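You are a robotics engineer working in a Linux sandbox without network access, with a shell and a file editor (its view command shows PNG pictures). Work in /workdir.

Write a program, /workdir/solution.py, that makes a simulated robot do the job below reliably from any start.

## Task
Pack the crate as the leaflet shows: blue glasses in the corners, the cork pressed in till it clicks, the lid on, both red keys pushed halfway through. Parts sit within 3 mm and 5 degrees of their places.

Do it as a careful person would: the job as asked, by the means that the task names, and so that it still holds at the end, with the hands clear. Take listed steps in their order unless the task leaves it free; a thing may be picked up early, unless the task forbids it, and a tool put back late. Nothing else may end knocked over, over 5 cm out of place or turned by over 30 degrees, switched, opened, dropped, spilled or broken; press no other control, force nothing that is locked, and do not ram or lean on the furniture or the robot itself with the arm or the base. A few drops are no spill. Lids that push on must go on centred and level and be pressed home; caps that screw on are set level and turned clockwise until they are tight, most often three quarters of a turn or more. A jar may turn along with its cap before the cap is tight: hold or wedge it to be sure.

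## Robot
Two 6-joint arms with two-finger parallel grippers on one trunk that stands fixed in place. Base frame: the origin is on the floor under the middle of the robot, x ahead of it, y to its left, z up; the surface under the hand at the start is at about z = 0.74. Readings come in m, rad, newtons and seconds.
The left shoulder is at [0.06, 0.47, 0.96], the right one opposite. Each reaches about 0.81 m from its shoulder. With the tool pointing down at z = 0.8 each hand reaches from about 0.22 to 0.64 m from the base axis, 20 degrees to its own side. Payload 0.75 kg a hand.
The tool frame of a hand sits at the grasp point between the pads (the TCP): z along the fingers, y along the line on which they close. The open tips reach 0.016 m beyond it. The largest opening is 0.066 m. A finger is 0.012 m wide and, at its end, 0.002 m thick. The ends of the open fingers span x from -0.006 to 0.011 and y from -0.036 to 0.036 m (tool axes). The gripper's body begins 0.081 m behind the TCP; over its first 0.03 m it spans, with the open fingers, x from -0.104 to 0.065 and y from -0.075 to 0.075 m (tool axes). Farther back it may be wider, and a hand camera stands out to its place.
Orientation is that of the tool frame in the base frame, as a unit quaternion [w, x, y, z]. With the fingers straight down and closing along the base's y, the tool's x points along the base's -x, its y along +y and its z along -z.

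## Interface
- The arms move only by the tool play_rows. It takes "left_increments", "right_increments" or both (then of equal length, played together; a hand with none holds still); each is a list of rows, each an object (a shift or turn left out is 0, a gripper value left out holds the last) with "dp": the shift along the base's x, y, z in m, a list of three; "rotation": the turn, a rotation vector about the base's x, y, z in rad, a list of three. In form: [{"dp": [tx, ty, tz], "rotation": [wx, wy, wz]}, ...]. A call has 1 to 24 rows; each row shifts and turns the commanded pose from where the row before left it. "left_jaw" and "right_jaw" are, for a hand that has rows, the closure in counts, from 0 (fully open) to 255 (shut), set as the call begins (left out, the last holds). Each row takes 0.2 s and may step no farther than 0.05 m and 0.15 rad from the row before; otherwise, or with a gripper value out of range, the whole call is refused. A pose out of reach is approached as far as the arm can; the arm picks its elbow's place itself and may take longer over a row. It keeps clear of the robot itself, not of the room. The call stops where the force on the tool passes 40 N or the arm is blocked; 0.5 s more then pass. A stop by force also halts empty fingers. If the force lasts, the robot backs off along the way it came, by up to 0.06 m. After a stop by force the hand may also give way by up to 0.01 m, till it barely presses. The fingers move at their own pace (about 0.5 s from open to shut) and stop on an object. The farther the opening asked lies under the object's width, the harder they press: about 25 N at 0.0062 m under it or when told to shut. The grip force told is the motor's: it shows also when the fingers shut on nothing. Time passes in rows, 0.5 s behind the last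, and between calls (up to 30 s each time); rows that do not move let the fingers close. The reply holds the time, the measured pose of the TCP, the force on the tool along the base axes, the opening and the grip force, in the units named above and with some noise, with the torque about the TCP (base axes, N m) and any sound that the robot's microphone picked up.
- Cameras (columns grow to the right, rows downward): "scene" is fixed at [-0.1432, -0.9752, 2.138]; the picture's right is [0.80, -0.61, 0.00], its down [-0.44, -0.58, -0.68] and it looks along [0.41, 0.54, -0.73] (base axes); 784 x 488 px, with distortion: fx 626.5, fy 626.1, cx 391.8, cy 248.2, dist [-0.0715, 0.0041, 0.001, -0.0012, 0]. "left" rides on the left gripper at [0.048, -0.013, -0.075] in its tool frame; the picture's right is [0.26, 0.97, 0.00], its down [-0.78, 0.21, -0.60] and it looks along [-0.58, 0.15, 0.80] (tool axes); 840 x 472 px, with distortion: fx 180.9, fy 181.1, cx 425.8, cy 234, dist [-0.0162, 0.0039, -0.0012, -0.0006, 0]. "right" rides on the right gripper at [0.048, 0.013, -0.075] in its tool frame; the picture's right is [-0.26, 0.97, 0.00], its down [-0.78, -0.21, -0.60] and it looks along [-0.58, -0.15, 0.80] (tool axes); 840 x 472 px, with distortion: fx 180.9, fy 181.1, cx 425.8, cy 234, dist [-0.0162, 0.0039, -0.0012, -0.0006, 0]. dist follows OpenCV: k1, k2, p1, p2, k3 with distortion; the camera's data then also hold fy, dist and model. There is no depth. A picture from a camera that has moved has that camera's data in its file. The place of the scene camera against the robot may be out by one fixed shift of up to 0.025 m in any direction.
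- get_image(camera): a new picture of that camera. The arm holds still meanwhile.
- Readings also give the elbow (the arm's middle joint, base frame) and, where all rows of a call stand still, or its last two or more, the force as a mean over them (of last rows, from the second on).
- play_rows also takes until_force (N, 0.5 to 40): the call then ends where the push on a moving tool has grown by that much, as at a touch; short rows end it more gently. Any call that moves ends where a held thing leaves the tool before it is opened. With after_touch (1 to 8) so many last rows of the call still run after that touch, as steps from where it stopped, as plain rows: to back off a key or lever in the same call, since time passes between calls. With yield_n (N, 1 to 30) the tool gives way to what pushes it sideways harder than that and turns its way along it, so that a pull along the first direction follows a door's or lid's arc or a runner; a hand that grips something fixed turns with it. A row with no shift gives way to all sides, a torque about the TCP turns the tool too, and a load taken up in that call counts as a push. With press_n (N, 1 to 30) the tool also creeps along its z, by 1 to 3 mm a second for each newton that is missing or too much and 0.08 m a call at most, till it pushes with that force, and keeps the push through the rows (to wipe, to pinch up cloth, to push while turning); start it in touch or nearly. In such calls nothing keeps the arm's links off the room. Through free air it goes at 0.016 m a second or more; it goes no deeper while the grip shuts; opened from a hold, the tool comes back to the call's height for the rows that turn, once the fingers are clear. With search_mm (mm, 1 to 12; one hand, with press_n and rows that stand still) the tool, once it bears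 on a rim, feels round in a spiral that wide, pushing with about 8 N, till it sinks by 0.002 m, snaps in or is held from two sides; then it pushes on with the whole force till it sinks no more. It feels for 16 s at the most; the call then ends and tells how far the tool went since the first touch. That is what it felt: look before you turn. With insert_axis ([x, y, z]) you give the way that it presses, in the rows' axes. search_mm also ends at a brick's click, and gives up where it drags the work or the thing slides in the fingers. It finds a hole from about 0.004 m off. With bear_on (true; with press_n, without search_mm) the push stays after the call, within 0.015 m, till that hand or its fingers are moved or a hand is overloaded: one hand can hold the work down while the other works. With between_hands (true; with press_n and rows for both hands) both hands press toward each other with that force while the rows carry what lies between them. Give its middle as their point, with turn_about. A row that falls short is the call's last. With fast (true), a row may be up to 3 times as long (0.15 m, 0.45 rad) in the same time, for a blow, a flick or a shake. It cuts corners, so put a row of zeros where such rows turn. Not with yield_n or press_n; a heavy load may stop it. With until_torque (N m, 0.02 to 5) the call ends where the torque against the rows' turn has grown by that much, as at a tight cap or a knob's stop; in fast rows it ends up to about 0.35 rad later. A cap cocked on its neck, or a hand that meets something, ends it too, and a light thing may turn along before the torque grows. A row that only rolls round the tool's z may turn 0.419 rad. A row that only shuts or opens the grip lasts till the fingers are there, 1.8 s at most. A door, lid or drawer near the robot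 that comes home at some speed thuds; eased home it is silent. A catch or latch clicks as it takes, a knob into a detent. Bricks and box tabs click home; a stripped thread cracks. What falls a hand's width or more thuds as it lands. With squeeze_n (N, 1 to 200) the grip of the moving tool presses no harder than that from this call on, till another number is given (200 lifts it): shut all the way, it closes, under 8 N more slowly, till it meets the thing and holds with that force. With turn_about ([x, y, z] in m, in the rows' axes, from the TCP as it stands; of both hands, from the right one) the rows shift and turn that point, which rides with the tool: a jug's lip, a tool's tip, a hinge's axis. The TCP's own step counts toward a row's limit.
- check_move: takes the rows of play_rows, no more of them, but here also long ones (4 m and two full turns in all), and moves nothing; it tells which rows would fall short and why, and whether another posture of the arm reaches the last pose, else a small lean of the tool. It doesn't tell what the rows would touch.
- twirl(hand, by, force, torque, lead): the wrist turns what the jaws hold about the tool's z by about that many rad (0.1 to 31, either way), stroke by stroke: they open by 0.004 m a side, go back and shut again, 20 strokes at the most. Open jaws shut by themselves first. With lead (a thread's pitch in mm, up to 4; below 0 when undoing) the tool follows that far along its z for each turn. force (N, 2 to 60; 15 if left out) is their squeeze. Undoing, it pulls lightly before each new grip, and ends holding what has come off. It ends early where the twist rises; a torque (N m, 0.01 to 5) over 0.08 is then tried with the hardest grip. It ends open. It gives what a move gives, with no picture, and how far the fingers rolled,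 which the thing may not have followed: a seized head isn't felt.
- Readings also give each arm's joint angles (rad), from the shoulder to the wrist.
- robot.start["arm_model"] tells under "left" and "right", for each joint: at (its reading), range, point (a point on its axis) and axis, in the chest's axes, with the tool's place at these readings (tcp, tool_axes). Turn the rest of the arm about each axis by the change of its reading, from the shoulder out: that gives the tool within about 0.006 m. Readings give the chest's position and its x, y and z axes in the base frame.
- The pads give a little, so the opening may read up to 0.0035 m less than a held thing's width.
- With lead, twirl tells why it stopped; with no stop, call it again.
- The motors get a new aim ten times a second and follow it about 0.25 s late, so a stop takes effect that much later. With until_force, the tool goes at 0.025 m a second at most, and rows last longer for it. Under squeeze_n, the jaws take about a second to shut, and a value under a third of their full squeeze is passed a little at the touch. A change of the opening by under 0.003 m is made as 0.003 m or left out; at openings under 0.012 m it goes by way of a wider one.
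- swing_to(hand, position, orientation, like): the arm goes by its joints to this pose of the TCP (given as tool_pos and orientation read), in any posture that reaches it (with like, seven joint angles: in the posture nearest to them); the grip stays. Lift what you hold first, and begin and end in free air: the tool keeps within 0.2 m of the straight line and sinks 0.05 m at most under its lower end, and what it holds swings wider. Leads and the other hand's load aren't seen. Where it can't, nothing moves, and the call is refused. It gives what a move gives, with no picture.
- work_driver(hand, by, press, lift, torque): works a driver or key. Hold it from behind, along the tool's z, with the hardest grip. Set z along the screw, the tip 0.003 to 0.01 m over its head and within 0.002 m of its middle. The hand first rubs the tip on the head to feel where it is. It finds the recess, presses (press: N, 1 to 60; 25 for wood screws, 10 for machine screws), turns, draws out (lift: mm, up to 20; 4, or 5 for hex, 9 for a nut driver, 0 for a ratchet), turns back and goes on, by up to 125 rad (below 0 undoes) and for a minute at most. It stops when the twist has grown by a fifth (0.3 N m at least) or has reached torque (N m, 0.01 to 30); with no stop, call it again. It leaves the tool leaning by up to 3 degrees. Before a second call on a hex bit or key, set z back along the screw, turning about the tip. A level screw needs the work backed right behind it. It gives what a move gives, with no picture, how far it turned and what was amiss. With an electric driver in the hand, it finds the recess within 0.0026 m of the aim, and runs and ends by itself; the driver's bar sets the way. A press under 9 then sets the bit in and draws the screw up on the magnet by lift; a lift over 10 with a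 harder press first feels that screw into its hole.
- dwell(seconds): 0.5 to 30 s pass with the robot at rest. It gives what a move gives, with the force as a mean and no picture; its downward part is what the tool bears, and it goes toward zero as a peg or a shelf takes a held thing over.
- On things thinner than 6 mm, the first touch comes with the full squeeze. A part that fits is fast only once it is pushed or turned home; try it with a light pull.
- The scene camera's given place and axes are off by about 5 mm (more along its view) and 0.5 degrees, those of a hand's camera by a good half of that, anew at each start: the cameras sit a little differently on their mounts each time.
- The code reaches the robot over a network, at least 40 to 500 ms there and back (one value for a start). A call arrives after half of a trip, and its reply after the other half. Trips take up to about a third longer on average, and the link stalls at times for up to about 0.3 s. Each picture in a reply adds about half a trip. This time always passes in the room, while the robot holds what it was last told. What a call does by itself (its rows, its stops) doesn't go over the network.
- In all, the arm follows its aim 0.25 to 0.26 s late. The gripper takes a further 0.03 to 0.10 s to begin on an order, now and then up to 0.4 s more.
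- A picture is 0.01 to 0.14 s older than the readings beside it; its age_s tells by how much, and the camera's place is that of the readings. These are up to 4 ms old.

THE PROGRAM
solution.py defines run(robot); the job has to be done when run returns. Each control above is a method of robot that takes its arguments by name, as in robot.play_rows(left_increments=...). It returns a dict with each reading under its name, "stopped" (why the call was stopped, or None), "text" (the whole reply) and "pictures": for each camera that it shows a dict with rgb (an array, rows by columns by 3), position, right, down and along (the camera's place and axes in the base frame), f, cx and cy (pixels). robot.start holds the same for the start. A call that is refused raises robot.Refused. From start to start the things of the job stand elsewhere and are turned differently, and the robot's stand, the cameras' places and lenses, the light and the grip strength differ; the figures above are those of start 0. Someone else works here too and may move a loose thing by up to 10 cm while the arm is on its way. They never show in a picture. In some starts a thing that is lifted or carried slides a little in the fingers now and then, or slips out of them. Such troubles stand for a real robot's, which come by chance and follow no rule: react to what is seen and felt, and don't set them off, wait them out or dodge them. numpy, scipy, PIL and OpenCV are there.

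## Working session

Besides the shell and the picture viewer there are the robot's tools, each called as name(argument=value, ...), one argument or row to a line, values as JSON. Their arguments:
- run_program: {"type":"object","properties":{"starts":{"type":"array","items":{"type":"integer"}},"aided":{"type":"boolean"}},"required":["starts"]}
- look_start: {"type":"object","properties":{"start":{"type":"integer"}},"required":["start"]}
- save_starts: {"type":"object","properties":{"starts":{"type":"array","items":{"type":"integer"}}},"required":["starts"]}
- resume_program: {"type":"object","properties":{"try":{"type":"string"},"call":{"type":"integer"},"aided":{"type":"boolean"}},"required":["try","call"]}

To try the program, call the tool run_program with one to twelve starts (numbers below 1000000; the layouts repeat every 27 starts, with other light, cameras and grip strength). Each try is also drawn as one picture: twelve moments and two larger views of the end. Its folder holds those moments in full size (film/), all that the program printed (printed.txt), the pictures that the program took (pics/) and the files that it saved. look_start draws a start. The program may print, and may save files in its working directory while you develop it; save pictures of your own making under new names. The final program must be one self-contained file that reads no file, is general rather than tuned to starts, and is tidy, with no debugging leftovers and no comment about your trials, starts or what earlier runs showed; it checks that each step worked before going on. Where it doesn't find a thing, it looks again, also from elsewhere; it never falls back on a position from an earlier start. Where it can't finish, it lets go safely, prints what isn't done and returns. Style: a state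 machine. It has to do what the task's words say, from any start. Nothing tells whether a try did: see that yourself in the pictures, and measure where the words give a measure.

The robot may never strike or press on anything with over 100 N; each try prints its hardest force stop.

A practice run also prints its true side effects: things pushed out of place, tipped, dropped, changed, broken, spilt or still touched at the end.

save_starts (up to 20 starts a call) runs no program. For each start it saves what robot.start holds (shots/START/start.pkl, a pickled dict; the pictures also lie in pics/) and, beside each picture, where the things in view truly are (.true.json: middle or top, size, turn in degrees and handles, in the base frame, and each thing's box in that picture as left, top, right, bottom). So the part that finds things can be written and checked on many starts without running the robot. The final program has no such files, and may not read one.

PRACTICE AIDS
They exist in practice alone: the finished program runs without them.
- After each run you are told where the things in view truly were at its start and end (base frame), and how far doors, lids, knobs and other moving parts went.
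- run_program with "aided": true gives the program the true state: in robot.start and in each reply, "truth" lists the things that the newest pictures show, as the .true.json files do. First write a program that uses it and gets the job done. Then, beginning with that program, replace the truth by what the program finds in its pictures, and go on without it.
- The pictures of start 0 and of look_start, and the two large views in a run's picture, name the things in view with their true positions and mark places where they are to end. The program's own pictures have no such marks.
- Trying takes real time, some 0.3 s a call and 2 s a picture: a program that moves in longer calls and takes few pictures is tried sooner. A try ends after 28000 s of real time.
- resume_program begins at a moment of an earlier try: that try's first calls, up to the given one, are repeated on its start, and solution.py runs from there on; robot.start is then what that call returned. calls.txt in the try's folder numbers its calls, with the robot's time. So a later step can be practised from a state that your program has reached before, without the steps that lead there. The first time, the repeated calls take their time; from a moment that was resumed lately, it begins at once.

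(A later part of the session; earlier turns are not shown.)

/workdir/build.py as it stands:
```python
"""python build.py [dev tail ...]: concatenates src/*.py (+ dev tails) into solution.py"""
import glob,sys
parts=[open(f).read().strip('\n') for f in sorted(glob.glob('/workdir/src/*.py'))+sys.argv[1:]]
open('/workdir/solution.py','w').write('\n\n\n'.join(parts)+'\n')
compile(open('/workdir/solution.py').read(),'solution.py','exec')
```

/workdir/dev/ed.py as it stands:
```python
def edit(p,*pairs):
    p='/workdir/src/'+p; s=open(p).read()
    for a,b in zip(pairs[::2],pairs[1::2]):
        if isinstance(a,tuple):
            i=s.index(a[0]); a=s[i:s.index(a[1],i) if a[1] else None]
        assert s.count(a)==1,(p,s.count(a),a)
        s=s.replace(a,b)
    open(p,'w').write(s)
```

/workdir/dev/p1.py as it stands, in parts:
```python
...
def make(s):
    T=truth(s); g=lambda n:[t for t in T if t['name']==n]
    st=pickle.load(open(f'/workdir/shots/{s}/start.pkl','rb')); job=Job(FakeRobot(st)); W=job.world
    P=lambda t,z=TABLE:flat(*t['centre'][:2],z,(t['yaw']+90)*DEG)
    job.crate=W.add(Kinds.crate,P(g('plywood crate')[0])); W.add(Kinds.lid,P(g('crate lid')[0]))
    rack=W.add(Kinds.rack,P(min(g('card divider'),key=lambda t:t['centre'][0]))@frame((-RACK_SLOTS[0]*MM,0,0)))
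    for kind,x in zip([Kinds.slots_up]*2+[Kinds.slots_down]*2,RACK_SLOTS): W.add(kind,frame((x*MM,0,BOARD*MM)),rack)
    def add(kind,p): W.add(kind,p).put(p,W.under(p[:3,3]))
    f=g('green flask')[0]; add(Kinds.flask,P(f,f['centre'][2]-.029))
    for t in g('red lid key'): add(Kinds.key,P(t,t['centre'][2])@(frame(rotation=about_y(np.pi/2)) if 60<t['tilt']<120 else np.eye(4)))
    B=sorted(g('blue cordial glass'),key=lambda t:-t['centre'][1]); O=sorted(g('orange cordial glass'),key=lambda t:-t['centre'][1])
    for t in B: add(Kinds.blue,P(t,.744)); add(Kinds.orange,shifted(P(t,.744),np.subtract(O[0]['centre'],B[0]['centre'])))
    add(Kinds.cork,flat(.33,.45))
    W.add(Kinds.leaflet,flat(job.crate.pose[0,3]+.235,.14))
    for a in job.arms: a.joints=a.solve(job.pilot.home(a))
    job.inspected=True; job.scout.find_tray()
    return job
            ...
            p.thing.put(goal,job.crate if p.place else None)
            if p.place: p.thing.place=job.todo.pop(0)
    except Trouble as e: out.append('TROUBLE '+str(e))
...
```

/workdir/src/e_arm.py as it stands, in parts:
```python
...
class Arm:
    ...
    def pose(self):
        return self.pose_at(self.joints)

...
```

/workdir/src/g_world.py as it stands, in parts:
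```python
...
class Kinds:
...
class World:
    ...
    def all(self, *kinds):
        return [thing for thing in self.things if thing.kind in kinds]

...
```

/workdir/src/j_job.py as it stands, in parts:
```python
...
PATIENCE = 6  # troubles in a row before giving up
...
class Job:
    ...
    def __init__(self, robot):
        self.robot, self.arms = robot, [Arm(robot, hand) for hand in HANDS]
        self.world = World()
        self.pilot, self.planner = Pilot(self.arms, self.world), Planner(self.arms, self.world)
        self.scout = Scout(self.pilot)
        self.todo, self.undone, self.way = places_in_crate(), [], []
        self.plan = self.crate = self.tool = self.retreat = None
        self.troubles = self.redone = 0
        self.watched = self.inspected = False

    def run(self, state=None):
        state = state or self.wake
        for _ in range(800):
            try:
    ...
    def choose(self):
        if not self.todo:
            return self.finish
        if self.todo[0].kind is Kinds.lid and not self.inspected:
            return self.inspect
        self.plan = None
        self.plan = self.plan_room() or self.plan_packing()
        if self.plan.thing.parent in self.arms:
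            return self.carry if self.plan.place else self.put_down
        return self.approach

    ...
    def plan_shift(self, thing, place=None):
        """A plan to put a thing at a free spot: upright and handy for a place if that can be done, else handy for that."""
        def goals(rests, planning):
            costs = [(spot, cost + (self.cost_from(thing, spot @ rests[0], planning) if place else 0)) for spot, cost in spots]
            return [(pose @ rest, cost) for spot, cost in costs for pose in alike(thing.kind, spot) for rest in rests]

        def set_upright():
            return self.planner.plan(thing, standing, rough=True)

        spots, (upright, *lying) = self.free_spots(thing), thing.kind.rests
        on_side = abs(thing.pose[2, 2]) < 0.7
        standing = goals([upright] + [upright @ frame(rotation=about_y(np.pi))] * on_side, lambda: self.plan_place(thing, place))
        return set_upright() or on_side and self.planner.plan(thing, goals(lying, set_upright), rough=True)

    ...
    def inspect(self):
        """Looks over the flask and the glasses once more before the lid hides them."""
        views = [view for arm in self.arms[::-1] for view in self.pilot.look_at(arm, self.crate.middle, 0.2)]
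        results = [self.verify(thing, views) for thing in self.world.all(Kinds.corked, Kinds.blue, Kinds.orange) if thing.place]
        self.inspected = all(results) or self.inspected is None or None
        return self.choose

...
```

```bash
cd /workdir/dev; python - <<'E'
from ed import edit
edit('j_job.py','on_side = abs(thing.pose[2, 2]) < 0.7','on_side = bool(abs(thing.pose[2, 2]) < 0.7)')
E
grep -n "\] \* " ../src/*.py | cut -c1-200
(timeout 500 python p1.py 10 14 > /tmp/pa.txt 2>&1 &) ; timeout 550 python p1.py 13 17 > /tmp/pb.txt 2>&1; sleep 15; cat /tmp/pa.txt /tmp/pb.txt | cut -c1-330
```

```text
../src/b_shape.py:50:        close = np.linalg.norm(nearest[:, None] * rays - middle, axis=1) < self.radius + abs(margin)
../src/c_view.py:124:        points = edges[index, 0] + share[:, None] * (edges[index, 1] - edges[index, 0])
../src/c_view.py:135:        self.normal = self.tangent[:, ::-1] * (1, -1)
../src/c_view.py:143:        match = grain[..., 0] * (along[..., 1] ** 2 - along[..., 0] ** 2) - grain[..., 1] * 2 * along[..., 0] * along[..., 1]
../src/c_view.py:150:        line = self.origin[:, None] + offsets[:, None] * self.normal[:, None]
../src/c_view.py:243:                self.support, self.count, self.supports, self.traces = 0.0, 0, [0.0] * len(parts), traces
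../src/c_view.py:261:        self.supports = [0.0] * len(parts)
../src/e_arm.py:121:            rows += [{"dp": (step[:3] / count).tolist(), "rotation": (step[3:] / count).tolist()}] * count
../src/e_arm.py:139:                aims += [before + self._lag(before, 0.85 * slack) + extra] * 2
../src/e_arm.py:176:            onward = np.r_[miss[:2] * (size(miss[:2]) > 3 * MM), np.clip(miss[2] + 0.8 * MM, -2.5 * MM, 0), 0, 0, 0]
../src/e_arm.py:178:            wrist, wanted = slopes[[0, 1, 5], 3:] * scale[:, None], (miss - onward)[[0, 1, 5]] * scale
../src/e_arm.py:200:        self._send([self.aim] * 4, **{self.hand + "_jaw": counts})
../src/f_calib.py:20:    spread = np.r_[[3 * MM] * 3, [0.25 * DEG] * 3]
../src/f_calib.py:31:    SPREAD = np.r_[np.array([1, 1, 1, 4, 4, 4]) * DEG, [10 * MM] * 3]
../src/f_calib.py:40:        fit = refit(sights, 2 * spread + np.r_[[4 * MM] * 3, [2 * DEG] * 3], hunt(sights, spread, tint)[[0, 8]])
../src/f_calib.py:41:        floor = np.diag(np.r_[[0.4 * MM] * 3, [0.1 * DEG] * 3] ** 2)
../src/g_world.py:81:            colour += (weight * good)[:, None] * view.sample(view.project(seen).reshape(*self.CELLS, 2)).reshape(-1, 3)
../src/g_world.py:101:            inner = self.footprint(apply(flat(0, 0, 0, yaw) @ rest, kind.shape.vertices), 0, [2 * int(kind.shape.radius / self.CELL) + 13] * 2)
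../src/g_world.py:103:            rim = Picture(np.dstack([inner] * 3)).grain(0.7)
../src/h_plan.py:94:    return unit(EZ - tool[2, 1] * tool[:3, 1])
../src/h_plan.py:137:        way_in = [entry + 0.025 * EZ, entry] + [entry / 3, entry * 2 / 3] * bool(size(entry) > 2 * entry[2])
../src/h_plan.py:138:        best, known = Plan(np.inf, *[None] * 5), {}
../src/i_scout.py:64:        for kind, x in zip([Kinds.slots_up] * 2 + [Kinds.slots_down] * 2, RACK_SLOTS):
../src/i_scout.py:73:        seen, root, fit = self.calibration.locate(view, CRATE, pose, doubt * np.r_[[5 * MM] * 3, [1.5 * DEG] * 3])
../src/i_scout.py:190:                back = inverse(centre @ nudge(x[12:] * k) @ inverse(centre) @ view.pose)
../src/j_job.py:109:        ways = [[WORK_SPOT]] + [[flat(x, here[1, 3] * share), WORK_SPOT] for x, share in ((0.37, 1), (0.32, 1), (0.32, 0.5), (here[0, 3], 0))]
../src/j_job.py:147:        standing = goals([upright] + [upright @ frame(rotation=about_y(np.pi))] * on_side, lambda: self.plan_place(thing, place))
../src/j_job.py:271:        return [self.pilot.look(arm) for arm in [self.plan.arm] + [self.pilot.other(self.plan.arm)] * self.watched]
../src/j_job.py:370:        place, spread = thing.place, np.array([1.5 * MM] * 2 + [0.8 * MM] + [1 * DEG] * 3)
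10 24s *crateR:0.0/0 *rackL:0.0/10 *rackL:0.0/0 lidR:4.3/44 keyL:4.7/20 *keyL:22.8/25 *keyL:11.9/40 keyL:2.0/9
14 4s *crateL:0.0/0 lidR:3.0/40 keyL:4.2/9 *keyL:16.6/45 keyL:2.1/9
13 5s *keyL:2.3/0 *crateL:1.3/20 *rackL:0.8/0 *rackL:0.5/0 lidR:3.4/40 keyL:7.5/9 *keyL:12.2/45 keyL:2.0/9
17 27s *crateL:0.0/0 lidR:3.8/40 keyL:3.3/9 *keyL:20.4/15 *keyL:11.8/40 keyL:2.0/9
```

```bash
cd /workdir/dev; python - <<'E'
from ed import edit
edit('j_job.py','''        self.troubles = self.redone = 0
        self.watched = self.inspected = False
''','''        self.troubles = self.redone = self.moves = 0  # since a place was last filled
        self.watched, self.inspections = False, 3
''',
'''        if self.todo[0].kind is Kinds.lid and not self.inspected:
            return self.inspect
        self.plan = None
''','''        if self.todo[0].kind is Kinds.lid and self.inspections:
            return self.inspect
        if self.moves > 2 * PATIENCE:
            return self.give_up
        self.plan, self.moves = None, self.moves + 1
''',
'''            self.troubles = self.redone = 0
            self.planner.shunned = []
            return self.choose
        self.redone += 1
        return self.choose if self.redone < PATIENCE else self.give_up
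''','''            self.troubles = self.redone = self.moves = 0
            self.planner.shunned = []
        else:
            self.redone += 1
        return self.choose
''',
'''        self.inspected = all(results) or self.inspected is None or None
''','''        self.inspections = 0 if all(results) else self.inspections - 1
''')
E
sed -i 's/job.inspected=True/job.inspections=0/; s/if p.place: p.thing.place=job.todo.pop(0)/if p.place: p.thing.place=job.todo.pop(0); job.moves=0/' p1.py
cd ..; python build.py dev/x3.py
```

```text
(no output)
```

run_program(
  starts=[0,2,10,13],
  aided=true,
)

```text
start 0: the program ran to its end; ended at 1149 s after 637 calls; force stops 0; side effects: none; picture: runs/014_start0/film.png
truly, at the start (base frame, m): plywood crate middle [0.461, 0.06, 0.798], turned -91.0 degrees; crate lid middle [0.728, -0.242, 0.757], turned -106.0 degrees; card divider middle [0.526, 0.318, 0.769], turned -92.0 degrees; card divider middle [0.56, 0.317, 0.769], turned -92.0 degrees; card divider middle [0.594, 0.316, 0.769], turned -92.0 degrees; card divider middle [0.628, 0.315, 0.769], turned -92.0 degrees; green flask middle [0.445, 0.394, 0.777], turned 161.0 degrees; red lid key middle [0.481, 0.268, 0.756], turned -78.0 degrees; red lid key middle [0.609, 0.089, 0.748], turned 15.0 degrees; blue cordial glass middle [0.548, -0.149, 0.779], turned 80.0 degrees; blue cordial glass middle [0.536, -0.214, 0.779], turned 80.0 degrees; blue cordial glass middle [0.524, -0.279, 0.779], turned 80.0 degrees; blue cordial glass middle [0.512, -0.344, 0.779], turned 80.0 degrees; orange cordial glass middle [0.483, -0.137, 0.779], turned 80.0 degrees; orange cordial glass middle [0.471, -0.202, 0.779], turned 80.0 degrees;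 orange cordial glass middle [0.459, -0.267, 0.779], turned 80.0 degrees
truly, at the end (base frame, m): plywood crate middle [0.319, -0.008, 0.798], turned -91.0 degrees; crate lid middle [0.728, -0.242, 0.757], turned -106.0 degrees; card divider middle [0.347, -0.009, 0.769], turned -91.0 degrees; card divider middle [0.292, -0.008, 0.769], turned -91.0 degrees; card divider middle [0.319, -0.036, 0.769], turned -1.0 degrees; card divider middle [0.32, 0.019, 0.769], turned -1.0 degrees; green flask middle [0.32, -0.007, 0.777], turned 42.0 degrees; red lid key middle [0.482, 0.268, 0.756], turned -78.0 degrees; red lid key middle [0.609, 0.089, 0.748], turned 15.0 degrees; blue cordial glass middle [0.374, 0.046, 0.783], turned 155.0 degrees; blue cordial glass middle [0.264, 0.047, 0.783], turned 80.0 degrees; blue cordial glass middle [0.371, -0.064, 0.783], turned 79.0 degrees; blue cordial glass middle [0.262, -0.064, 0.783], turned 170.0 degrees; orange cordial glass middle [0.32, 0.047, 0.783], turned 35.0 degrees; orange cordial glass middle [0.374, -0.009, 0.783], turned 122.0 degrees; orange cordial glass middle [0.32, -0.065, 0.783], turned 79.0 degrees

start 2: the program ran to its end; ended at 793 s after 411 calls; force stops 0; side effects: none; picture: runs/014_start2/film.png
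truly, at the start (base frame, m): plywood crate middle [0.484, 0.027, 0.798], turned -95.0 degrees; crate lid middle [0.699, -0.234, 0.757], turned -95.0 degrees; card divider middle [0.527, 0.301, 0.769], turned -97.0 degrees; card divider middle [0.561, 0.297, 0.769], turned -97.0 degrees; card divider middle [0.594, 0.292, 0.769], turned -97.0 degrees; card divider middle [0.628, 0.288, 0.769], turned -97.0 degrees; green flask middle [0.461, 0.414, 0.777], turned 101.0 degrees; red lid key middle [0.291, 0.195, 0.748], turned -38.0 degrees; red lid key middle [0.481, 0.241, 0.756], turned -97.0 degrees; blue cordial glass middle [0.537, -0.142, 0.779], turned 89.0 degrees; blue cordial glass middle [0.535, -0.208, 0.779], turned 89.0 degrees; blue cordial glass middle [0.534, -0.274, 0.779], turned 89.0 degrees; blue cordial glass middle [0.532, -0.34, 0.779], turned 89.0 degrees; orange cordial glass middle [0.471, -0.141, 0.779], turned 89.0 degrees; orange cordial glass middle [0.469, -0.207, 0.779], turned 89.0 degrees; orange cordial glass middle [0.468, -0.273, 0.779], turned 89.0 degrees
truly, at the end (base frame, m):

start 10: the program ran to its end; ended at 1621 s after 893 calls; force stops 0; side effects: none; picture: runs/014_start10/film.png
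truly, at the start (base frame, m): plywood crate middle [0.516, -0.056, 0.798], turned -87.0 degrees; crate lid middle [0.762, -0.308, 0.757], turned -93.0 degrees; card divider middle [0.561, 0.202, 0.769], turned -89.0 degrees; card divider middle [0.595, 0.203, 0.769], turned -89.0 degrees; card divider middle [0.629, 0.204, 0.769], turned -89.0 degrees; card divider middle [0.663, 0.205, 0.769], turned -89.0 degrees; green flask middle [0.468, 0.29, 0.777], turned -169.0 degrees; red lid key middle [0.591, 0.073, 0.746], turned 151.0 degrees; red lid key middle [0.649, 0.361, 0.748], turned 12.0 degrees; blue cordial glass middle [0.588, -0.231, 0.779], turned 90.0 degrees; blue cordial glass middle [0.588, -0.297, 0.779], turned 90.0 degrees; blue cordial glass middle [0.588, -0.363, 0.779], turned 90.0 degrees; blue cordial glass middle [0.588, -0.429, 0.779], turned 90.0 degrees; orange cordial glass middle [0.522, -0.231, 0.779], turned 90.0 degrees; orange cordial glass middle [0.522, -0.297, 0.779], turned 90.0 degrees; orange cordial glass middle [0.522, -0.363, 0.779], turned 90.0 degrees
truly, at the end (base frame, m): plywood crate middle [0.311, 0.0, 0.798], turned -90.0 degrees; crate lid middle [0.762, -0.308, 0.757], turned -93.0 degrees; card divider middle [0.339, 0.0, 0.769], turned -90.0 degrees; card divider middle [0.284, 0.0, 0.769], turned -90.0 degrees; card divider middle [0.311, -0.027, 0.769], turned 0.0 degrees; card divider middle [0.311, 0.027, 0.769], turned 0.0 degrees; green flask middle [0.311, -0.001, 0.777], turned 84.0 degrees; red lid key middle [0.591, 0.073, 0.746], turned 151.0 degrees; red lid key middle [0.649, 0.361, 0.748], turned 12.0 degrees; blue cordial glass middle [0.367, 0.056, 0.783], turned -165.0 degrees; blue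 cordial glass middle [0.257, 0.055, 0.783], turned 89.0 degrees; blue cordial glass middle [0.368, -0.054, 0.783], turned 176.0 degrees; blue cordial glass middle [0.257, -0.055, 0.783], turned 180.0 degrees; orange cordial glass middle [0.313, 0.056, 0.783], turned -46.0 degrees; orange cordial glass middle [0.366, 0.0, 0.783], turned -165.0 degrees; orange cordial glass middle [0.311, -0.055, 0.783], turned 101.0 degrees

start 13: the program ran to its end; ended at 978 s after 453 calls; force stops 0; side effects: none; picture: runs/014_start13/film.png
truly, at the start (base frame, m): plywood crate middle [0.54, 0.0, 0.798], turned -90.0 degrees; crate lid middle [0.746, -0.294, 0.757], turned -91.0 degrees; card divider middle [0.571, 0.259, 0.769], turned -91.0 degrees; card divider middle [0.605, 0.258, 0.769], turned -91.0 degrees; card divider middle [0.639, 0.258, 0.769], turned -91.0 degrees; card divider middle [0.673, 0.257, 0.769], turned -91.0 degrees; green flask middle [0.487, 0.39, 0.773], turned 133.0 degrees; red lid key middle [0.663, 0.083, 0.748], turned 72.0 degrees; red lid key middle [0.378, 0.118, 0.748], turned 110.0 degrees; blue cordial glass middle [0.585, -0.175, 0.779], turned 90.0 degrees; blue cordial glass middle [0.586, -0.241, 0.779], turned 90.0 degrees; blue cordial glass middle [0.586, -0.307, 0.779], turned 90.0 degrees; blue cordial glass middle [0.587, -0.373, 0.779], turned 90.0 degrees; orange cordial glass middle [0.519, -0.175, 0.779], turned 90.0 degrees; orange cordial glass middle [0.52, -0.241, 0.779], turned 90.0 degrees; orange cordial glass middle [0.52, -0.307, 0.779], turned 90.0 degrees
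truly, at the end (base frame, m): plywood crate middle [0.304, 0.011, 0.798], turned -90.0 degrees; crate lid middle [0.746, -0.294, 0.757], turned -91.0 degrees; card divider middle [0.331, 0.011, 0.769], turned -90.0 degrees; card divider middle [0.276, 0.011, 0.769], turned -90.0 degrees; card divider middle [0.303, -0.016, 0.769], turned 0.0 degrees; card divider middle [0.304, 0.039, 0.769], turned 0.0 degrees; green flask middle [0.304, 0.013, 0.777], turned -48.0 degrees; red lid key middle [0.663, 0.083, 0.748], turned 72.0 degrees; red lid key middle [0.328, 0.202, 0.748], turned 30.0 degrees; blue cordial glass middle [0.585, -0.175, 0.779], turned 90.0 degrees; blue cordial glass middle [0.586, -0.241, 0.779], turned 90.0 degrees; blue cordial glass middle [0.586, -0.307, 0.779], turned 90.0 degrees; blue cordial glass middle [0.587, -0.373, 0.779], turned 90.0 degrees; orange cordial glass middle [0.519, -0.175, 0.779], turned 90.0 degrees; orange cordial glass middle [0.52, -0.241, 0.779], turned 90.0 degrees; orange cordial glass middle [0.52, -0.307, 0.779], turned 90.0 degrees
```

```bash
cd /workdir/runs; for s in 0 10; do echo "=== $s"; grep -v "sight\|found\|compare\|track\|watcher" 014_start$s/log.txt | cut -c1-170 | tail -n 75; done
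```

```text
=== 0
 212  66  393   probe [0.4 -0.2 1.5 0.5 -0.2 -0.1] [0.4 0.3 1.1]
 213  66  397   seated [1.1 -0.5 0.1 0.3 0.1 0.2] [-1.4 0.0 3.6] 2.0
 217  68  401   check divider with its slots down True [0.5 -0.1 -0.6 -0.2 0.2 -0.3]
 217  68  401   TRUE card divider [0.5 -28.0 29.0] yaw -90.0 tilt 180 crate [-5.3 6.9 1.3]
 217  68  401 take divider with its slots down left 6.2 [617.4 327.8 765.3] lean 30 stretch 0.561 to [313.5 25.4 747.5]
 230  70  428   shut [-0.1 0.9 -0.1 -0.5 -0.2 0.1] opening 2.0
 249  74  462   brink [-0.2 0.7 -1.2 -0.1 -0.2 0.0] [0.9 0.5 0.3]
 252  76  464   probe [0.9 -0.3 3.4 -0.2 -0.4 -0.1] [-0.2 -1.5 0.7]
 253  76  468   seated [0.8 0.2 -0.0 0.1 0.0 0.0] [-1.7 2.2 4.0] 2.0
 257  78  471   check divider with its slots down True [-0.0 0.0 -0.7 0.3 -0.4 -0.2]
 257  78  471   TRUE card divider [0.5 28.0 29.0] yaw -90.0 tilt 180 crate [-5.4 7.3 1.1]
 257  78  471 take flask left 0.2 [433.7 405.0 774.0] lean 1 stretch 0.39 to [313.6 -1.7 747.5]
 269  80  496   shut [-0.6 -0.4 0.8 0.1 -0.2 0.4] opening 22.9
 284  84  524   brink [0.6 0.4 -0.2 -0.1 -0.5 0.1] [0.7 -0.7 -0.6]
 285  84  526   probe [1.7 -1.9 7.1 -0.7 -0.8 -0.2] [1.9 -1.1 1.0]
 297  86  540   brink [-0.3 1.1 -0.5 -0.5 1.8 -0.1] [-2.9 5.7 -1.4]
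 298  86  542   probe [-0.3 0.7 1.9 -0.9 1.6 -0.3] [0.7 -1.2 0.9]
 304  88  549   seated [-0.3 -0.0 -0.1 1.3 -1.1 -0.1] [1.8 -3.2 9.7] 22.7
 308  90  552   check flask True [0.4 0.8 -0.9 -1.1 0.8 -0.0]
 308  90  552   TRUE green flask [1.0 1.0 37.0] yaw -48.0 tilt 0 crate [-4.0 7.7 1.1]
 308  90  552 take cork left 3.6 [315.1 407.9 748.5] lean 25 stretch 0.337 to [315.0 -0.3 796.7]
 321  92  579   shut [-0.3 1.0 0.4 -0.1 -0.8 0.1] opening 24.1
 333  96  601   brink [0.3 -0.6 1.1 -0.2 -0.6 0.2] [1.1 -0.8 0.6]
 334  96  603   probe [-0.1 -0.6 1.9 -0.3 -0.4 0.1] [-0.1 -0.3 1.7]
 335  96  607   pressed 9 [-0.4 0.9 0.8 0.1 -0.4 0.1] [-1.1 0.7 3.4] snap
 335  96  607   seated [-0.1 1.0 0.8 0.1 -0.4 0.1] [-1.1 0.7 3.4] 23.9
 339  98  611   check corked flask True [0.4 1.1 0.7 0.6 0.8 -0.0]
 339  98  611   TRUE green flask [1.0 1.0 37.0] yaw -47.0 tilt 0 crate [-4.7 7.8 1.2]
 339  98  611 take blue glass right 0.4 [546.4 -137.8 779.8] lean 20 stretch 0.551 to [369.2 55.0 747.5]
 351 100  634   shut [-0.1 0.1 0.7 -0.2 0.3 0.3] opening 40.3
 361 102  652   seated [-0.2 0.2 -0.3 -0.1 -0.3 -0.0] [0.9 0.6 3.2] 40.3
 364 103  656   check blue glass True [-0.8 0.5 -0.4 -0.4 0.3 -0.0]
 364 103  656   TRUE blue cordial glass [54.0 55.0 43.0] yaw 66.0 tilt 0 crate [-4.5 7.3 1.2]
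 364 103  656 take blue glass right 0.0 [535.6 -202.8 779.6] lean 10 stretch 0.519 to [259.4 54.1 747.5]
 374 105  671   shut [-0.3 0.8 0.2 0.3 0.1 -0.1] opening 40.3
 385 107  691   seated [-0.2 -0.4 0.2 0.2 -0.3 0.2] [-1.6 -1.7 -0.1] 40.3
 388 108  694   check blue glass True [-0.4 -0.1 0.1 -0.0 0.1 0.0]
 388 108  694   TRUE blue cordial glass [-56.0 54.0 43.0] yaw -9.0 tilt 0 crate [-4.7 6.8 1.1]
 388 108  694 take blue glass right 0.0 [525.5 -268.2 779.6] lean 0 stretch 0.515 to [369.4 -56.1 747.5]
 399 110  712   shut [-1.0 -0.8 -0.7 0.4 -0.2 0.2] opening 40.3
 413 112  734   seated [-0.8 -0.6 -0.0 -0.2 -0.7 -0.1] [1.3 1.3 5.9] 40.3
 416 113  738   check blue glass True [-1.4 0.0 -0.5 0.1 -1.6 0.0]
 416 113  738   TRUE blue cordial glass [53.0 -55.1 43.0] yaw -10.0 tilt 0 crate [-3.8 7.5 1.1]
 416 113  738 take blue glass right 0.0 [514.7 -333.7 779.6] lean 1 stretch 0.482 to [260.3 -55.6 747.5]
 427 115  756   shut [-0.4 0.3 0.5 0.2 0.0 -0.0] opening 40.0
 438 117  775   seated [-0.1 -0.4 0.0 -0.2 -0.1 0.1] [-0.5 -0.7 11.8] 40.0
 441 118  779   check blue glass True [-1.2 0.1 -1.2 1.5 0.1 0.0]
 441 118  779   TRUE blue cordial glass [-56.0 -57.0 43.0] yaw 81.0 tilt 0 crate [-5.2 6.2 1.0]
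 441 118  779 take orange glass right 2.7 [481.5 -127.0 779.5] lean 20 stretch 0.507 to [313.8 53.2 747.5]
 452 120  796   shut [-0.8 0.3 0.9 0.5 0.4 -0.2] opening 40.0
 463 122  814   seated [-0.1 0.5 -0.1 0.0 0.0 0.2] [0.5 0.7 3.8] 40.0
 466 123  818   check orange glass True [-0.2 0.7 0.0 -0.2 0.3 0.0]
 466 123  818   TRUE orange cordial glass [0.0 55.0 43.0] yaw -54.0 tilt 0 crate [-4.5 6.9 1.1]
 466 123  818 take orange glass right 0.0 [470.8 -192.3 779.2] lean 10 stretch 0.477 to [369.5 -0.9 747.5]
 477 125  836   shut [0.0 -0.6 0.5 -0.2 0.3 0.3] opening 39.2
 487 127  852   seated [-0.7 -0.2 0.1 0.1 0.3 0.2] [-1.4 -2.1 4.2] 38.9
 490 128  856   check orange glass True [-2.2 -0.2 -0.1 -0.1 -0.5 -0.0]
 490 128  856   TRUE orange cordial glass [53.0 -0.1 43.0] yaw 3.0 tilt 0 crate [-5.5 6.8 1.2]
 490 128  856 take orange glass left 0.3 [366.3 -1.2 782.4] lean 10 stretch 0.558 to [368.5 -1.0 747.5]
 503 130  881   shut [-0.2 0.5 -0.2 -0.3 -0.0 0.4] opening 40.1
 516 132  902   seated [-0.2 0.3 0.6 -0.0 0.3 0.0] [-1.4 1.5 1.4] 40.1
 519 133  906   check orange glass True [0.5 0.8 0.8 0.3 0.3 -0.0]
 519 133  906   TRUE orange cordial glass [55.0 -0.0 43.0] yaw 33.0 tilt 0 crate [-4.7 7.7 1.1]
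 519 133  906 take orange glass right 2.0 [459.9 -258.6 777.9] lean 20 stretch 0.442 to [314.5 -55.3 747.5]
 530 135  928   shut [-0.2 0.6 -0.5 -0.4 0.4 0.1] opening 40.5
 542 137  947   seated [0.2 -0.1 0.0 -0.3 -0.4 0.1] [0.4 0.2 0.6] 40.5
 545 138  951   check orange glass True [1.1 -1.0 -0.1 -0.1 0.1 0.0]
 545 138  951   TRUE orange cordial glass [2.0 -57.0 43.0] yaw -10.0 tilt 0 crate [-3.3 5.4 1.0]
 545 138  951 take orange glass right 0.0 [448.7 -322.5 779.5] lean 1 stretch 0.427 to [260.7 -2.6 747.5]
 549 139  959 trouble: the orange glass is not where it was
 637 173 1149 not done: the orange glass is not in its place
 637 173 1149 not done: the lid is not in its place
 637 173 1149 not done: the key is not in its place
 637 173 1149 not done: the key is not in its place
 637 173 1149 END cpu 66.604695418
=== 10
 637 155 1126   shut [0.1 -0.2 1.1 -0.4 0.2 0.4] opening 40.0
 649 157 1147   seated [0.6 0.3 0.9 0.3 -0.4 -0.2] [-0.3 0.2 1.4] 39.6
 652 158 1151   check blue glass True [1.7 1.9 -1.0 0.1 0.1 0.0]
 652 158 1151   TRUE blue cordial glass [57.0 -53.0 43.0] yaw 86.0 tilt 0 crate [1.2 0.8 0.0]
 652 158 1151 take blue glass right 0.8 [368.9 -52.3 781.5] lean 10 stretch 0.521 to [367.3 -54.2 747.5]
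 663 160 1166   shut [-0.6 -0.6 -1.6 0.0 -0.4 0.0] opening 39.2
 675 162 1184   seated [-0.3 -0.8 -0.6 -0.4 -0.4 0.2] [0.1 -1.9 4.5] 39.2
 678 163 1188   check blue glass True [1.1 0.7 -1.1 -0.2 -0.3 0.0]
 678 163 1188   TRUE blue cordial glass [57.0 -54.0 43.0] yaw 86.0 tilt 0 crate [1.1 0.9 0.1]
 684 165 1203   check blue glass True [0.7 0.6 -1.0 -0.8 0.9 -0.0]
 684 165 1203   check blue glass True [0.8 0.2 -0.7 -0.8 -0.4 -0.0]
 684 165 1203   check blue glass True [0.7 1.0 -1.0 1.1 0.3 0.0]
 684 165 1203   check blue glass True [1.5 0.5 -1.1 -0.1 0.5 -0.0]
 684 165 1203   check orange glass True [1.7 1.6 -0.9 0.9 0.5 -0.0]
 684 165 1203   check orange glass True [0.5 -0.3 -0.6 0.1 1.6 0.0]
 684 165 1203   check orange glass True [0.9 -0.7 -2.0 -0.0 1.4 -0.0]
 684 165 1203   check orange glass True [-0.3 1.3 -0.8 1.7 0.3 0.0]
 684 165 1203   check corked flask True [0.0 -1.0 1.2 0.1 0.2 -0.0]
 684 165 1203 take orange glass left 0.2 [367.5 -0.9 780.5] lean 11 stretch 0.554 to [366.7 -0.3 747.5]
 685 165 1210   short left 9 True [368.6 -7.1 895.7]
 688 166 1214   short left 10 True [369.5 -7.1 856.7]
 696 167 1224   shut [-0.7 0.4 -0.1 0.4 -0.3 -0.1] opening 38.9
 699 167 1230   short left 12 True [371.6 -9.9 955.9]
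 703 168 1238   short left 8 True [367.4 -6.8 833.5]
 709 169 1244   seated [0.5 -0.1 0.5 -0.4 -0.1 0.3] [-2.1 1.8 0.7] 38.9
 712 170 1248   check orange glass True [1.2 -0.1 -1.1 0.5 0.0 0.0]
 712 170 1248   TRUE orange cordial glass [57.0 0.0 43.0] yaw 75.0 tilt 0 crate [1.0 -0.3 0.0]
 712 170 1248 take orange glass right 6.1 [313.6 56.2 781.6] lean 21 stretch 0.568 to [311.9 54.7 747.5]
 725 172 1272   shut [-0.2 -0.6 -1.6 -0.1 0.2 0.2] opening 40.3
 728 172 1278   short right 10 True [310.9 53.0 933.9]
 740 174 1297   seated [0.3 -0.2 0.6 -0.2 1.2 -0.3] [0.9 0.0 5.4] 40.3
 743 175 1302   check orange glass True [2.0 0.5 0.1 -0.3 0.6 -0.0]
 743 175 1302   TRUE orange cordial glass [2.0 56.0 43.0] yaw 44.0 tilt 0 crate [0.4 0.3 0.0]
 748 176 1315   short left 8 True [323.0 -3.5 929.7]
 749 177 1315   check blue glass True [0.6 0.6 -1.1 -0.7 0.9 -0.0]
 749 177 1315   check blue glass True [0.5 0.6 -0.9 0.1 0.2 -0.0]
 749 177 1315   check blue glass True [0.8 1.0 -1.0 1.1 0.1 0.0]
 749 177 1315   check blue glass True [1.5 0.5 -1.6 0.0 0.8 0.0]
 749 177 1315   check orange glass True [2.3 1.6 -1.2 1.1 0.1 0.0]
 749 177 1315   check orange glass True [2.0 0.2 -0.5 1.0 -0.9 -0.0]
 749 177 1315   check orange glass True [1.5 -0.4 -2.0 -0.1 1.4 -0.0]
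 749 177 1315   check orange glass True [-0.4 1.3 -0.8 1.6 0.4 0.0]
 749 177 1315   check corked flask True [0.0 -1.0 1.2 0.2 0.2 -0.0]
 749 177 1315 take orange glass left 0.2 [368.2 -0.6 780.5] lean 11 stretch 0.554 to [366.6 -0.2 747.5]
 750 177 1322   short left 10 True [369.5 -7.2 896.7]
 753 178 1326   short left 10 True [371.2 -6.4 855.8]
 755 179 1328   short left 8 True [369.6 -5.5 831.1]
 761 179 1336   shut [1.1 0.0 0.8 0.4 -0.0 -0.1] opening 38.9
 767 180 1346   short left 10 True [368.2 -7.8 907.6]
 768 180 1350   short left 9 True [371.1 -7.1 835.6]
 777 181 1360   seated [-1.0 0.3 -0.3 -0.7 0.3 0.0] [-1.8 2.2 2.0] 38.9
 780 182 1364   check orange glass True [-0.4 0.1 -0.9 0.5 0.3 0.0]
 780 182 1364   TRUE orange cordial glass [55.0 0.0 43.0] yaw -75.0 tilt 0 crate [1.0 -0.4 0.0]
 780 182 1364 take orange glass right 0.2 [259.0 -0.1 782.0] lean 1 stretch 0.514 to [257.0 -0.4 747.5]
 786 183 1379 trouble: the orange glass is not where it was
 791 183 1394   short left 11 True [293.4 -34.4 953.4]
 800 187 1413 take orange glass right 0.3 [258.7 -0.3 782.9] lean 1 stretch 0.516 to [257.0 -0.2 747.9]
 803 188 1419 trouble: the orange glass is not where it was
 807 188 1431   short left 11 True [585.3 393.9 953.8]
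 824 196 1461 take orange glass right 0.3 [258.3 0.1 781.9] lean 0 stretch 0.518 to [256.8 -0.3 747.4]
 827 197 1471 trouble: the orange glass is not where it was
 848 205 1513 take orange glass right 0.2 [258.5 0.4 782.6] lean 0 stretch 0.518 to [257.2 -0.1 747.7]
 851 206 1522 trouble: the orange glass is not where it was
 855 206 1536   short left 10 True [292.0 -33.9 952.8]
 864 210 1555 take orange glass right 0.4 [258.1 -0.5 782.9] lean 1 stretch 0.519 to [257.0 0.0 747.9]
 867 211 1561 trouble: the orange glass is not where it was
 888 219 1605 take orange glass right 0.3 [258.7 -0.5 782.0] lean 0 stretch 0.518 to [257.1 -0.1 748.1]
 891 220 1613 trouble: the orange glass is not where it was
 893 220 1621 not done: the orange glass is not in its place
 893 220 1621 not done: the orange glass is not in its place
 893 220 1621 not done: the blue glass is not in its place
 893 220 1621 not done: the lid is not in its place
 893 220 1621 not done: the key is not in its place
 893 220 1621 not done: the key is not in its place
 893 220 1621 END cpu 90.656600784
```

```bash
cd /workdir/runs; for s in 2 13; do echo "=== $s"; grep -v "sight\|found\|compare\|track\|watcher" 014_start$s/log.txt | cut -c1-170 | tail -n 70; done
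```

```text
=== 2
  27  12   55 crate right [79.0 79.0 54.3 54.1 45.6 40.0 24.5 23.2]
  39  17   86 refind rack [77.9 77.8 48.6 48.4 28.2] [539.0 296.6 739.4]
  39  17   86 leaflet 0.8 [702.4 168.5 744.1]
  39  17   86 take crate left 0.0 [483.9 23.8 797.8] lean 0 stretch 0.556 to [310.0 0.0 740.0]
  48  19  115   shut [-0.7 0.1 -0.2 -0.3 0.2 -0.4] opening 8.7
  64  24  146 take divider with its slots up left 0.0 [527.5 298.0 769.0] lean 0 stretch 0.497 to [340.0 0.6 747.5]
  74  26  167   shut [0.2 0.2 0.5 0.3 0.2 0.2] opening 1.9
  87  30  191   brink [0.1 0.7 0.7 0.1 -0.3 -0.0] [-1.5 3.4 -0.1]
  90  32  193   probe [0.4 0.1 1.6 0.1 -0.2 -0.0] [0.3 -1.5 1.5]
  91  32  196   seated [-0.5 0.3 -0.1 -0.1 -0.1 0.0] [0.4 -2.9 3.3] 1.9
  95  34  201   check divider with its slots up True [0.2 0.7 -0.3 0.7 0.0 -0.0]
  95  34  201   TRUE card divider [28.0 0.0 29.0] yaw 0.0 tilt 0 crate [0.6 -2.3 0.1]
  95  34  201 take divider with its slots up left 0.0 [561.8 294.0 767.4] lean 0 stretch 0.53 to [285.1 -0.4 747.5]
 109  36  228   shut [0.4 -0.7 0.3 0.6 -0.2 -0.0] opening 1.9
 123  40  252   brink [-0.1 1.0 -1.2 0.7 0.4 -0.0] [0.2 -0.3 0.7]
 126  42  254   probe [0.4 0.4 2.7 0.6 0.3 0.0] [0.3 -1.8 1.6]
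 127  42  257   seated [-0.0 -0.1 0.8 0.0 0.1 0.2] [0.3 -1.6 4.0] 1.9
 131  44  261   check divider with its slots up True [-1.5 2.9 -1.5 0.4 -3.0 -0.0]
 131  44  261   TRUE card divider [-27.0 -1.0 29.0] yaw 0.0 tilt 0 crate [-0.1 -2.4 0.1]
 131  44  261 take divider with its slots up left 0.0 [283.9 2.5 767.0] lean 3 stretch 0.518 to [285.4 -0.4 747.5]
 144  46  284   shut [0.3 0.2 0.3 -0.3 0.7 0.2] opening 1.9
 159  50  308   brink [0.3 -0.3 -0.2 0.2 0.2 -0.2] [-0.3 0.7 0.4]
 162  52  310   probe [0.0 0.1 1.1 0.3 0.4 -0.1] [1.1 -1.5 1.9]
 163  52  313   seated [-0.3 -0.0 0.2 0.1 -0.2 0.1] [0.6 -2.3 3.4] 1.9
 167  54  318   check divider with its slots up True [0.1 -0.2 -0.3 0.4 0.0 -0.0]
 167  54  318   TRUE card divider [-28.0 0.5 29.0] yaw 0.0 tilt 0 crate [-0.2 -2.2 -0.7]
 167  54  318 take divider with its slots down left 6.2 [594.6 289.9 767.8] lean 30 stretch 0.549 to [312.9 -27.7 747.5]
 179  56  343   shut [-1.1 0.8 -1.0 0.2 0.0 -0.2] opening 1.9
 195  60  371   brink [0.0 -0.4 -2.2 -0.2 0.6 0.2] [-0.7 1.7 0.2]
 198  62  373   probe [-0.1 -0.1 1.6 0.0 0.6 0.0] [-0.1 -0.5 0.0]
 199  62  376   seated [-0.3 -1.4 0.5 0.1 0.2 0.2] [0.5 -0.8 2.5] 1.9
 203  64  380   check divider with its slots down True [-0.5 -0.1 -0.4 0.1 0.1 0.0]
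 203  64  380   TRUE card divider [-1.5 -27.0 29.0] yaw -90.0 tilt 180 crate [-1.2 -2.3 -0.6]
 203  64  380 take divider with its slots down left 7.1 [628.2 285.9 767.4] lean 30 stretch 0.584 to [311.6 26.2 747.5]
 218  66  410   shut [-0.6 0.1 -0.6 -0.4 0.1 0.3] opening 1.9
 231  70  436   brink [0.1 -0.4 -2.3 -0.1 0.5 0.0] [0.4 -1.3 0.6]
 234  72  438   probe [0.8 -0.3 1.3 -0.1 -0.6 -0.3] [0.8 0.0 1.4]
 235  72  441   seated [0.2 0.4 1.1 0.2 -0.1 -0.1] [-2.1 2.4 6.2] 1.9
 239  74  445   check divider with its slots down True [-0.0 0.4 -0.5 0.1 -0.5 -0.1]
 239  74  445   TRUE card divider [-0.5 28.0 64.0] yaw -90.0 tilt 180 crate [-1.7 -1.1 -0.5]
 239  74  445 take flask left 0.1 [463.1 414.3 778.2] lean 6 stretch 0.407 to [311.3 -0.1 747.5]
 251  76  469   shut [0.2 0.2 0.2 0.1 -0.1 0.2] opening 22.9
 267  80  498   brink [-0.9 -0.4 -0.4 0.1 0.2 -0.2] [0.4 1.5 -0.3]
 268  80  500   probe [-0.4 -1.7 3.5 -0.3 0.0 -0.3] [0.7 -1.5 1.3]
 276  82  509   seated [-0.2 0.9 0.1 0.2 -0.3 0.0] [-1.1 1.1 1.9] 22.9
 280  84  513   check flask True [0.0 1.5 -0.1 0.2 -0.1 0.0]
 280  84  513   TRUE green flask [0.0 2.0 37.0] yaw 56.0 tilt 0 crate [0.9 -1.5 -0.5]
 280  84  513 take cork left 3.7 [299.4 362.3 750.1] lean 22 stretch 0.331 to [312.9 0.5 796.7]
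 293  86  538   shut [1.1 0.9 0.0 -0.0 0.1 -0.1] opening 23.6
 306  90  562   brink [0.4 0.2 0.0 -0.5 -0.1 0.2] [1.3 0.7 1.0]
 307  90  563   probe [0.5 -0.7 2.3 -0.7 -0.1 0.1] [-0.8 0.2 3.8]
 308  90  567   pressed 9 [-0.4 0.1 2.5 -0.6 0.1 0.5] [-1.3 2.4 2.8] snap
 308  90  567   seated [-0.4 -0.4 2.5 -0.6 0.1 0.5] [-1.3 2.4 2.8] 23.6
 312  92  571   check corked flask True [0.5 1.6 1.4 -0.6 0.6 -0.0]
 312  92  571   TRUE green flask [0.0 2.0 37.0] yaw 56.0 tilt 0 crate [0.1 -1.2 -0.6]
 312  92  571 take corked flask left 0.0 [312.5 2.4 783.5] lean 1 stretch 0.531 to [312.1 0.8 747.5]
 318  93  585 trouble: the corked flask is not where it was
 411 129  793 not done: the corked flask is not in its place
 411 129  793 not done: the blue glass is not in its place
 411 129  793 not done: the blue glass is not in its place
 411 129  793 not done: the blue glass is not in its place
 411 129  793 not done: the blue glass is not in its place
 411 129  793 not done: the orange glass is not in its place
 411 129  793 not done: the orange glass is not in its place
 411 129  793 not done: the orange glass is not in its place
 411 129  793 not done: the orange glass is not in its place
 411 129  793 not done: the lid is not in its place
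 411 129  793 not done: the key is not in its place
 411 129  793 not done: the key is not in its place
 411 129  793 END cpu 59.273121543
=== 13
  59  20  150 take crate right 1.1 [541.1 -2.7 797.8] lean 20 stretch 0.566 to [310.0 0.0 740.0]
  71  22  176   shut [-0.8 -0.8 -0.3 0.2 0.3 -0.2] opening 8.7
  88  27  220 take divider with its slots up left 0.0 [573.8 257.4 769.0] lean 0 stretch 0.556 to [337.8 0.3 747.5]
  98  29  243   shut [-0.3 0.7 -0.9 -0.3 -0.3 0.1] opening 1.8
 112  33  273   brink [-0.0 -0.2 -3.4 0.3 0.3 -0.1] [-1.4 3.8 -1.3]
 115  35  275   probe [1.6 -0.8 4.9 -0.2 -0.8 -0.2] [0.1 -1.3 1.6]
 130  37  297   brink [0.1 -1.6 3.6 -0.9 0.8 -0.4] [0.9 -1.3 1.0]
 131  37  300   short left 18 False [336.8 1.2 805.8]
 133  39  300   probe [-0.3 1.1 -17.3 1.5 1.6 -0.1] [1.2 -1.6 1.6]
 134  39  304   seated [-0.4 -1.3 0.2 0.0 -0.1 0.1] [3.2 -5.4 -1.1] 1.8
 138  41  307   check divider with its slots up True [-0.3 -0.5 0.1 0.2 0.1 -0.0]
 138  41  307   TRUE card divider [27.0 0.0 29.0] yaw 0.0 tilt 0 crate [2.5 -0.7 0.5]
 138  41  307 take divider with its slots up left 0.7 [608.9 256.3 770.0] lean 10 stretch 0.575 to [281.0 6.1 747.5]
 152  43  340   shut [-0.2 0.0 0.2 -0.3 0.4 -0.0] opening 1.8
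 165  47  367   brink [0.3 0.7 0.5 0.3 0.0 -0.0] [0.0 1.8 0.2]
 168  49  369   probe [2.0 -1.7 7.2 -1.0 -0.3 0.1] [-1.3 3.3 5.3]
 183  51  391   brink [-0.0 -0.8 0.7 -0.5 -0.5 -0.3] [-0.4 1.0 1.4]
 184  51  394   short left 14 False [278.9 8.3 810.9]
 186  53  394   probe [-0.4 1.3 -14.0 1.1 0.2 -0.2] [1.3 -0.8 1.1]
 187  53  397   seated [-0.4 0.0 1.3 -0.0 0.4 0.1] [-0.2 -0.1 1.5] 1.8
 191  55  401   check divider with its slots up True [0.2 0.8 -0.6 -0.0 0.3 0.0]
 191  55  401   TRUE card divider [-27.0 1.0 29.0] yaw 0.0 tilt 0 crate [2.7 -1.2 0.1]
 191  55  401 take divider with its slots down left 7.9 [643.1 255.6 770.1] lean 30 stretch 0.591 to [306.8 -16.7 747.5]
 203  57  430   shut [-0.6 1.0 0.3 -0.4 0.0 -0.1] opening 1.8
 216  61  458   brink [-0.5 0.2 0.0 0.1 0.1 -0.2] [-1.4 1.6 0.4]
 219  63  460   probe [-0.9 -0.5 1.0 -0.2 0.0 -0.1] [0.0 -0.5 -0.3]
 220  63  464   seated [0.0 0.3 0.8 -0.1 -0.0 -0.1] [0.0 -0.5 0.8] 1.8
 224  65  468   check divider with its slots down True [-0.3 0.2 -0.2 0.2 0.0 -0.1]
 224  65  468   TRUE card divider [-1.0 -27.0 29.0] yaw -90.0 tilt 180 crate [1.5 -2.2 0.1]
 224  65  468 take rack left 1.1 [587.5 256.5 752.0] lean 0 stretch 0.556 to [564.1 257.3 740.7]
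 236  67  496   shut [0.5 0.7 0.9 0.1 0.0 -0.3] opening 15.9
 242  68  508 take rack left 1.1 [563.1 256.1 751.3] lean 0 stretch 0.535 to [542.8 264.7 740.0]
 252  70  526   shut [0.5 0.5 0.3 -0.1 -0.0 -0.1] opening 15.9
 258  71  538 take divider with its slots down left 6.9 [631.8 260.5 769.0] lean 30 stretch 0.581 to [305.5 37.3 747.5]
 266  73  554   shut [1.2 -0.6 -0.3 -0.2 -0.1 0.3] opening 1.8
 279  77  582   brink [-0.7 0.1 0.8 0.2 0.2 -0.1] [-0.3 1.4 0.3]
 282  79  584   probe [-0.6 -0.6 0.8 0.2 -0.0 0.0] [-0.3 0.8 1.1]
 283  79  588   seated [1.2 -0.6 0.7 -0.1 -0.1 0.1] [-0.7 -0.3 5.1] 1.8
 287  81  592   check divider with its slots down True [0.3 -0.0 -0.0 0.1 0.2 0.1]
 287  81  592   TRUE card divider [0.0 28.0 29.0] yaw -90.0 tilt 180 crate [2.0 -1.7 -0.1]
 287  81  592 take flask left 0.1 [487.5 387.4 775.1] lean 10 stretch 0.426 to [306.0 9.3 747.5]
 300  83  620   shut [-0.0 -0.6 0.1 -0.4 -0.6 0.3] opening 23.4
 313  87  648   brink [-0.3 0.3 -0.5 0.5 0.2 -0.1] [-0.7 2.0 0.3]
 314  87  650   probe [0.0 0.0 2.0 0.4 0.2 -0.2] [0.3 -1.1 -0.2]
 320  89  658   seated [0.0 -0.2 0.2 0.3 0.1 0.0] [-0.3 0.4 -0.2] 23.4
 324  91  662   check flask True [0.9 0.2 0.4 -0.4 -0.0 0.0]
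 324  91  662   TRUE green flask [1.0 1.0 37.0] yaw 42.0 tilt 0 crate [3.0 -1.0 -0.0]
 324  91  662 take cork left 2.1 [427.8 298.9 749.4] lean 3 stretch 0.418 to [307.0 10.0 796.7]
 336  93  691   shut [-0.3 -0.2 -0.8 -0.1 -0.3 0.1] opening 24.0
 348  97  718   brink [-0.5 0.3 -0.3 0.6 0.1 0.0] [0.0 -2.0 0.9]
 349  97  719   probe [-0.2 -0.8 3.2 0.2 -0.1 -0.2] [-0.2 -0.4 0.9]
 350  97  723   pressed 9 [-0.9 1.3 1.9 0.8 0.2 -0.3] [-1.7 3.7 0.9] snap
 350  97  723   seated [-1.1 1.9 2.0 0.8 0.2 -0.3] [-1.7 3.7 0.9] 24.0
 354  99  727   check corked flask True [-0.0 1.8 1.2 0.3 1.1 -0.0]
 354  99  727   TRUE green flask [0.0 2.0 37.0] yaw 42.0 tilt 0 crate [3.3 -1.1 -0.1]
 354  99  727 take corked flask left 0.0 [307.3 11.7 783.3] lean 1 stretch 0.529 to [307.3 9.9 747.5]
 360 100  745 trouble: the corked flask is not where it was
 453 136  978 not done: the corked flask is not in its place
 453 136  978 not done: the blue glass is not in its place
 453 136  978 not done: the blue glass is not in its place
 453 136  978 not done: the blue glass is not in its place
 453 136  978 not done: the blue glass is not in its place
 453 136  978 not done: the orange glass is not in its place
 453 136  978 not done: the orange glass is not in its place
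 453 136  978 not done: the orange glass is not in its place
 453 136  978 not done: the orange glass is not in its place
 453 136  978 not done: the lid is not in its place
 453 136  978 not done: the key is not in its place
 453 136  978 not done: the key is not in its place
 453 136  978 END cpu 59.2250063
```

View /workdir/runs/014_start0/film.png

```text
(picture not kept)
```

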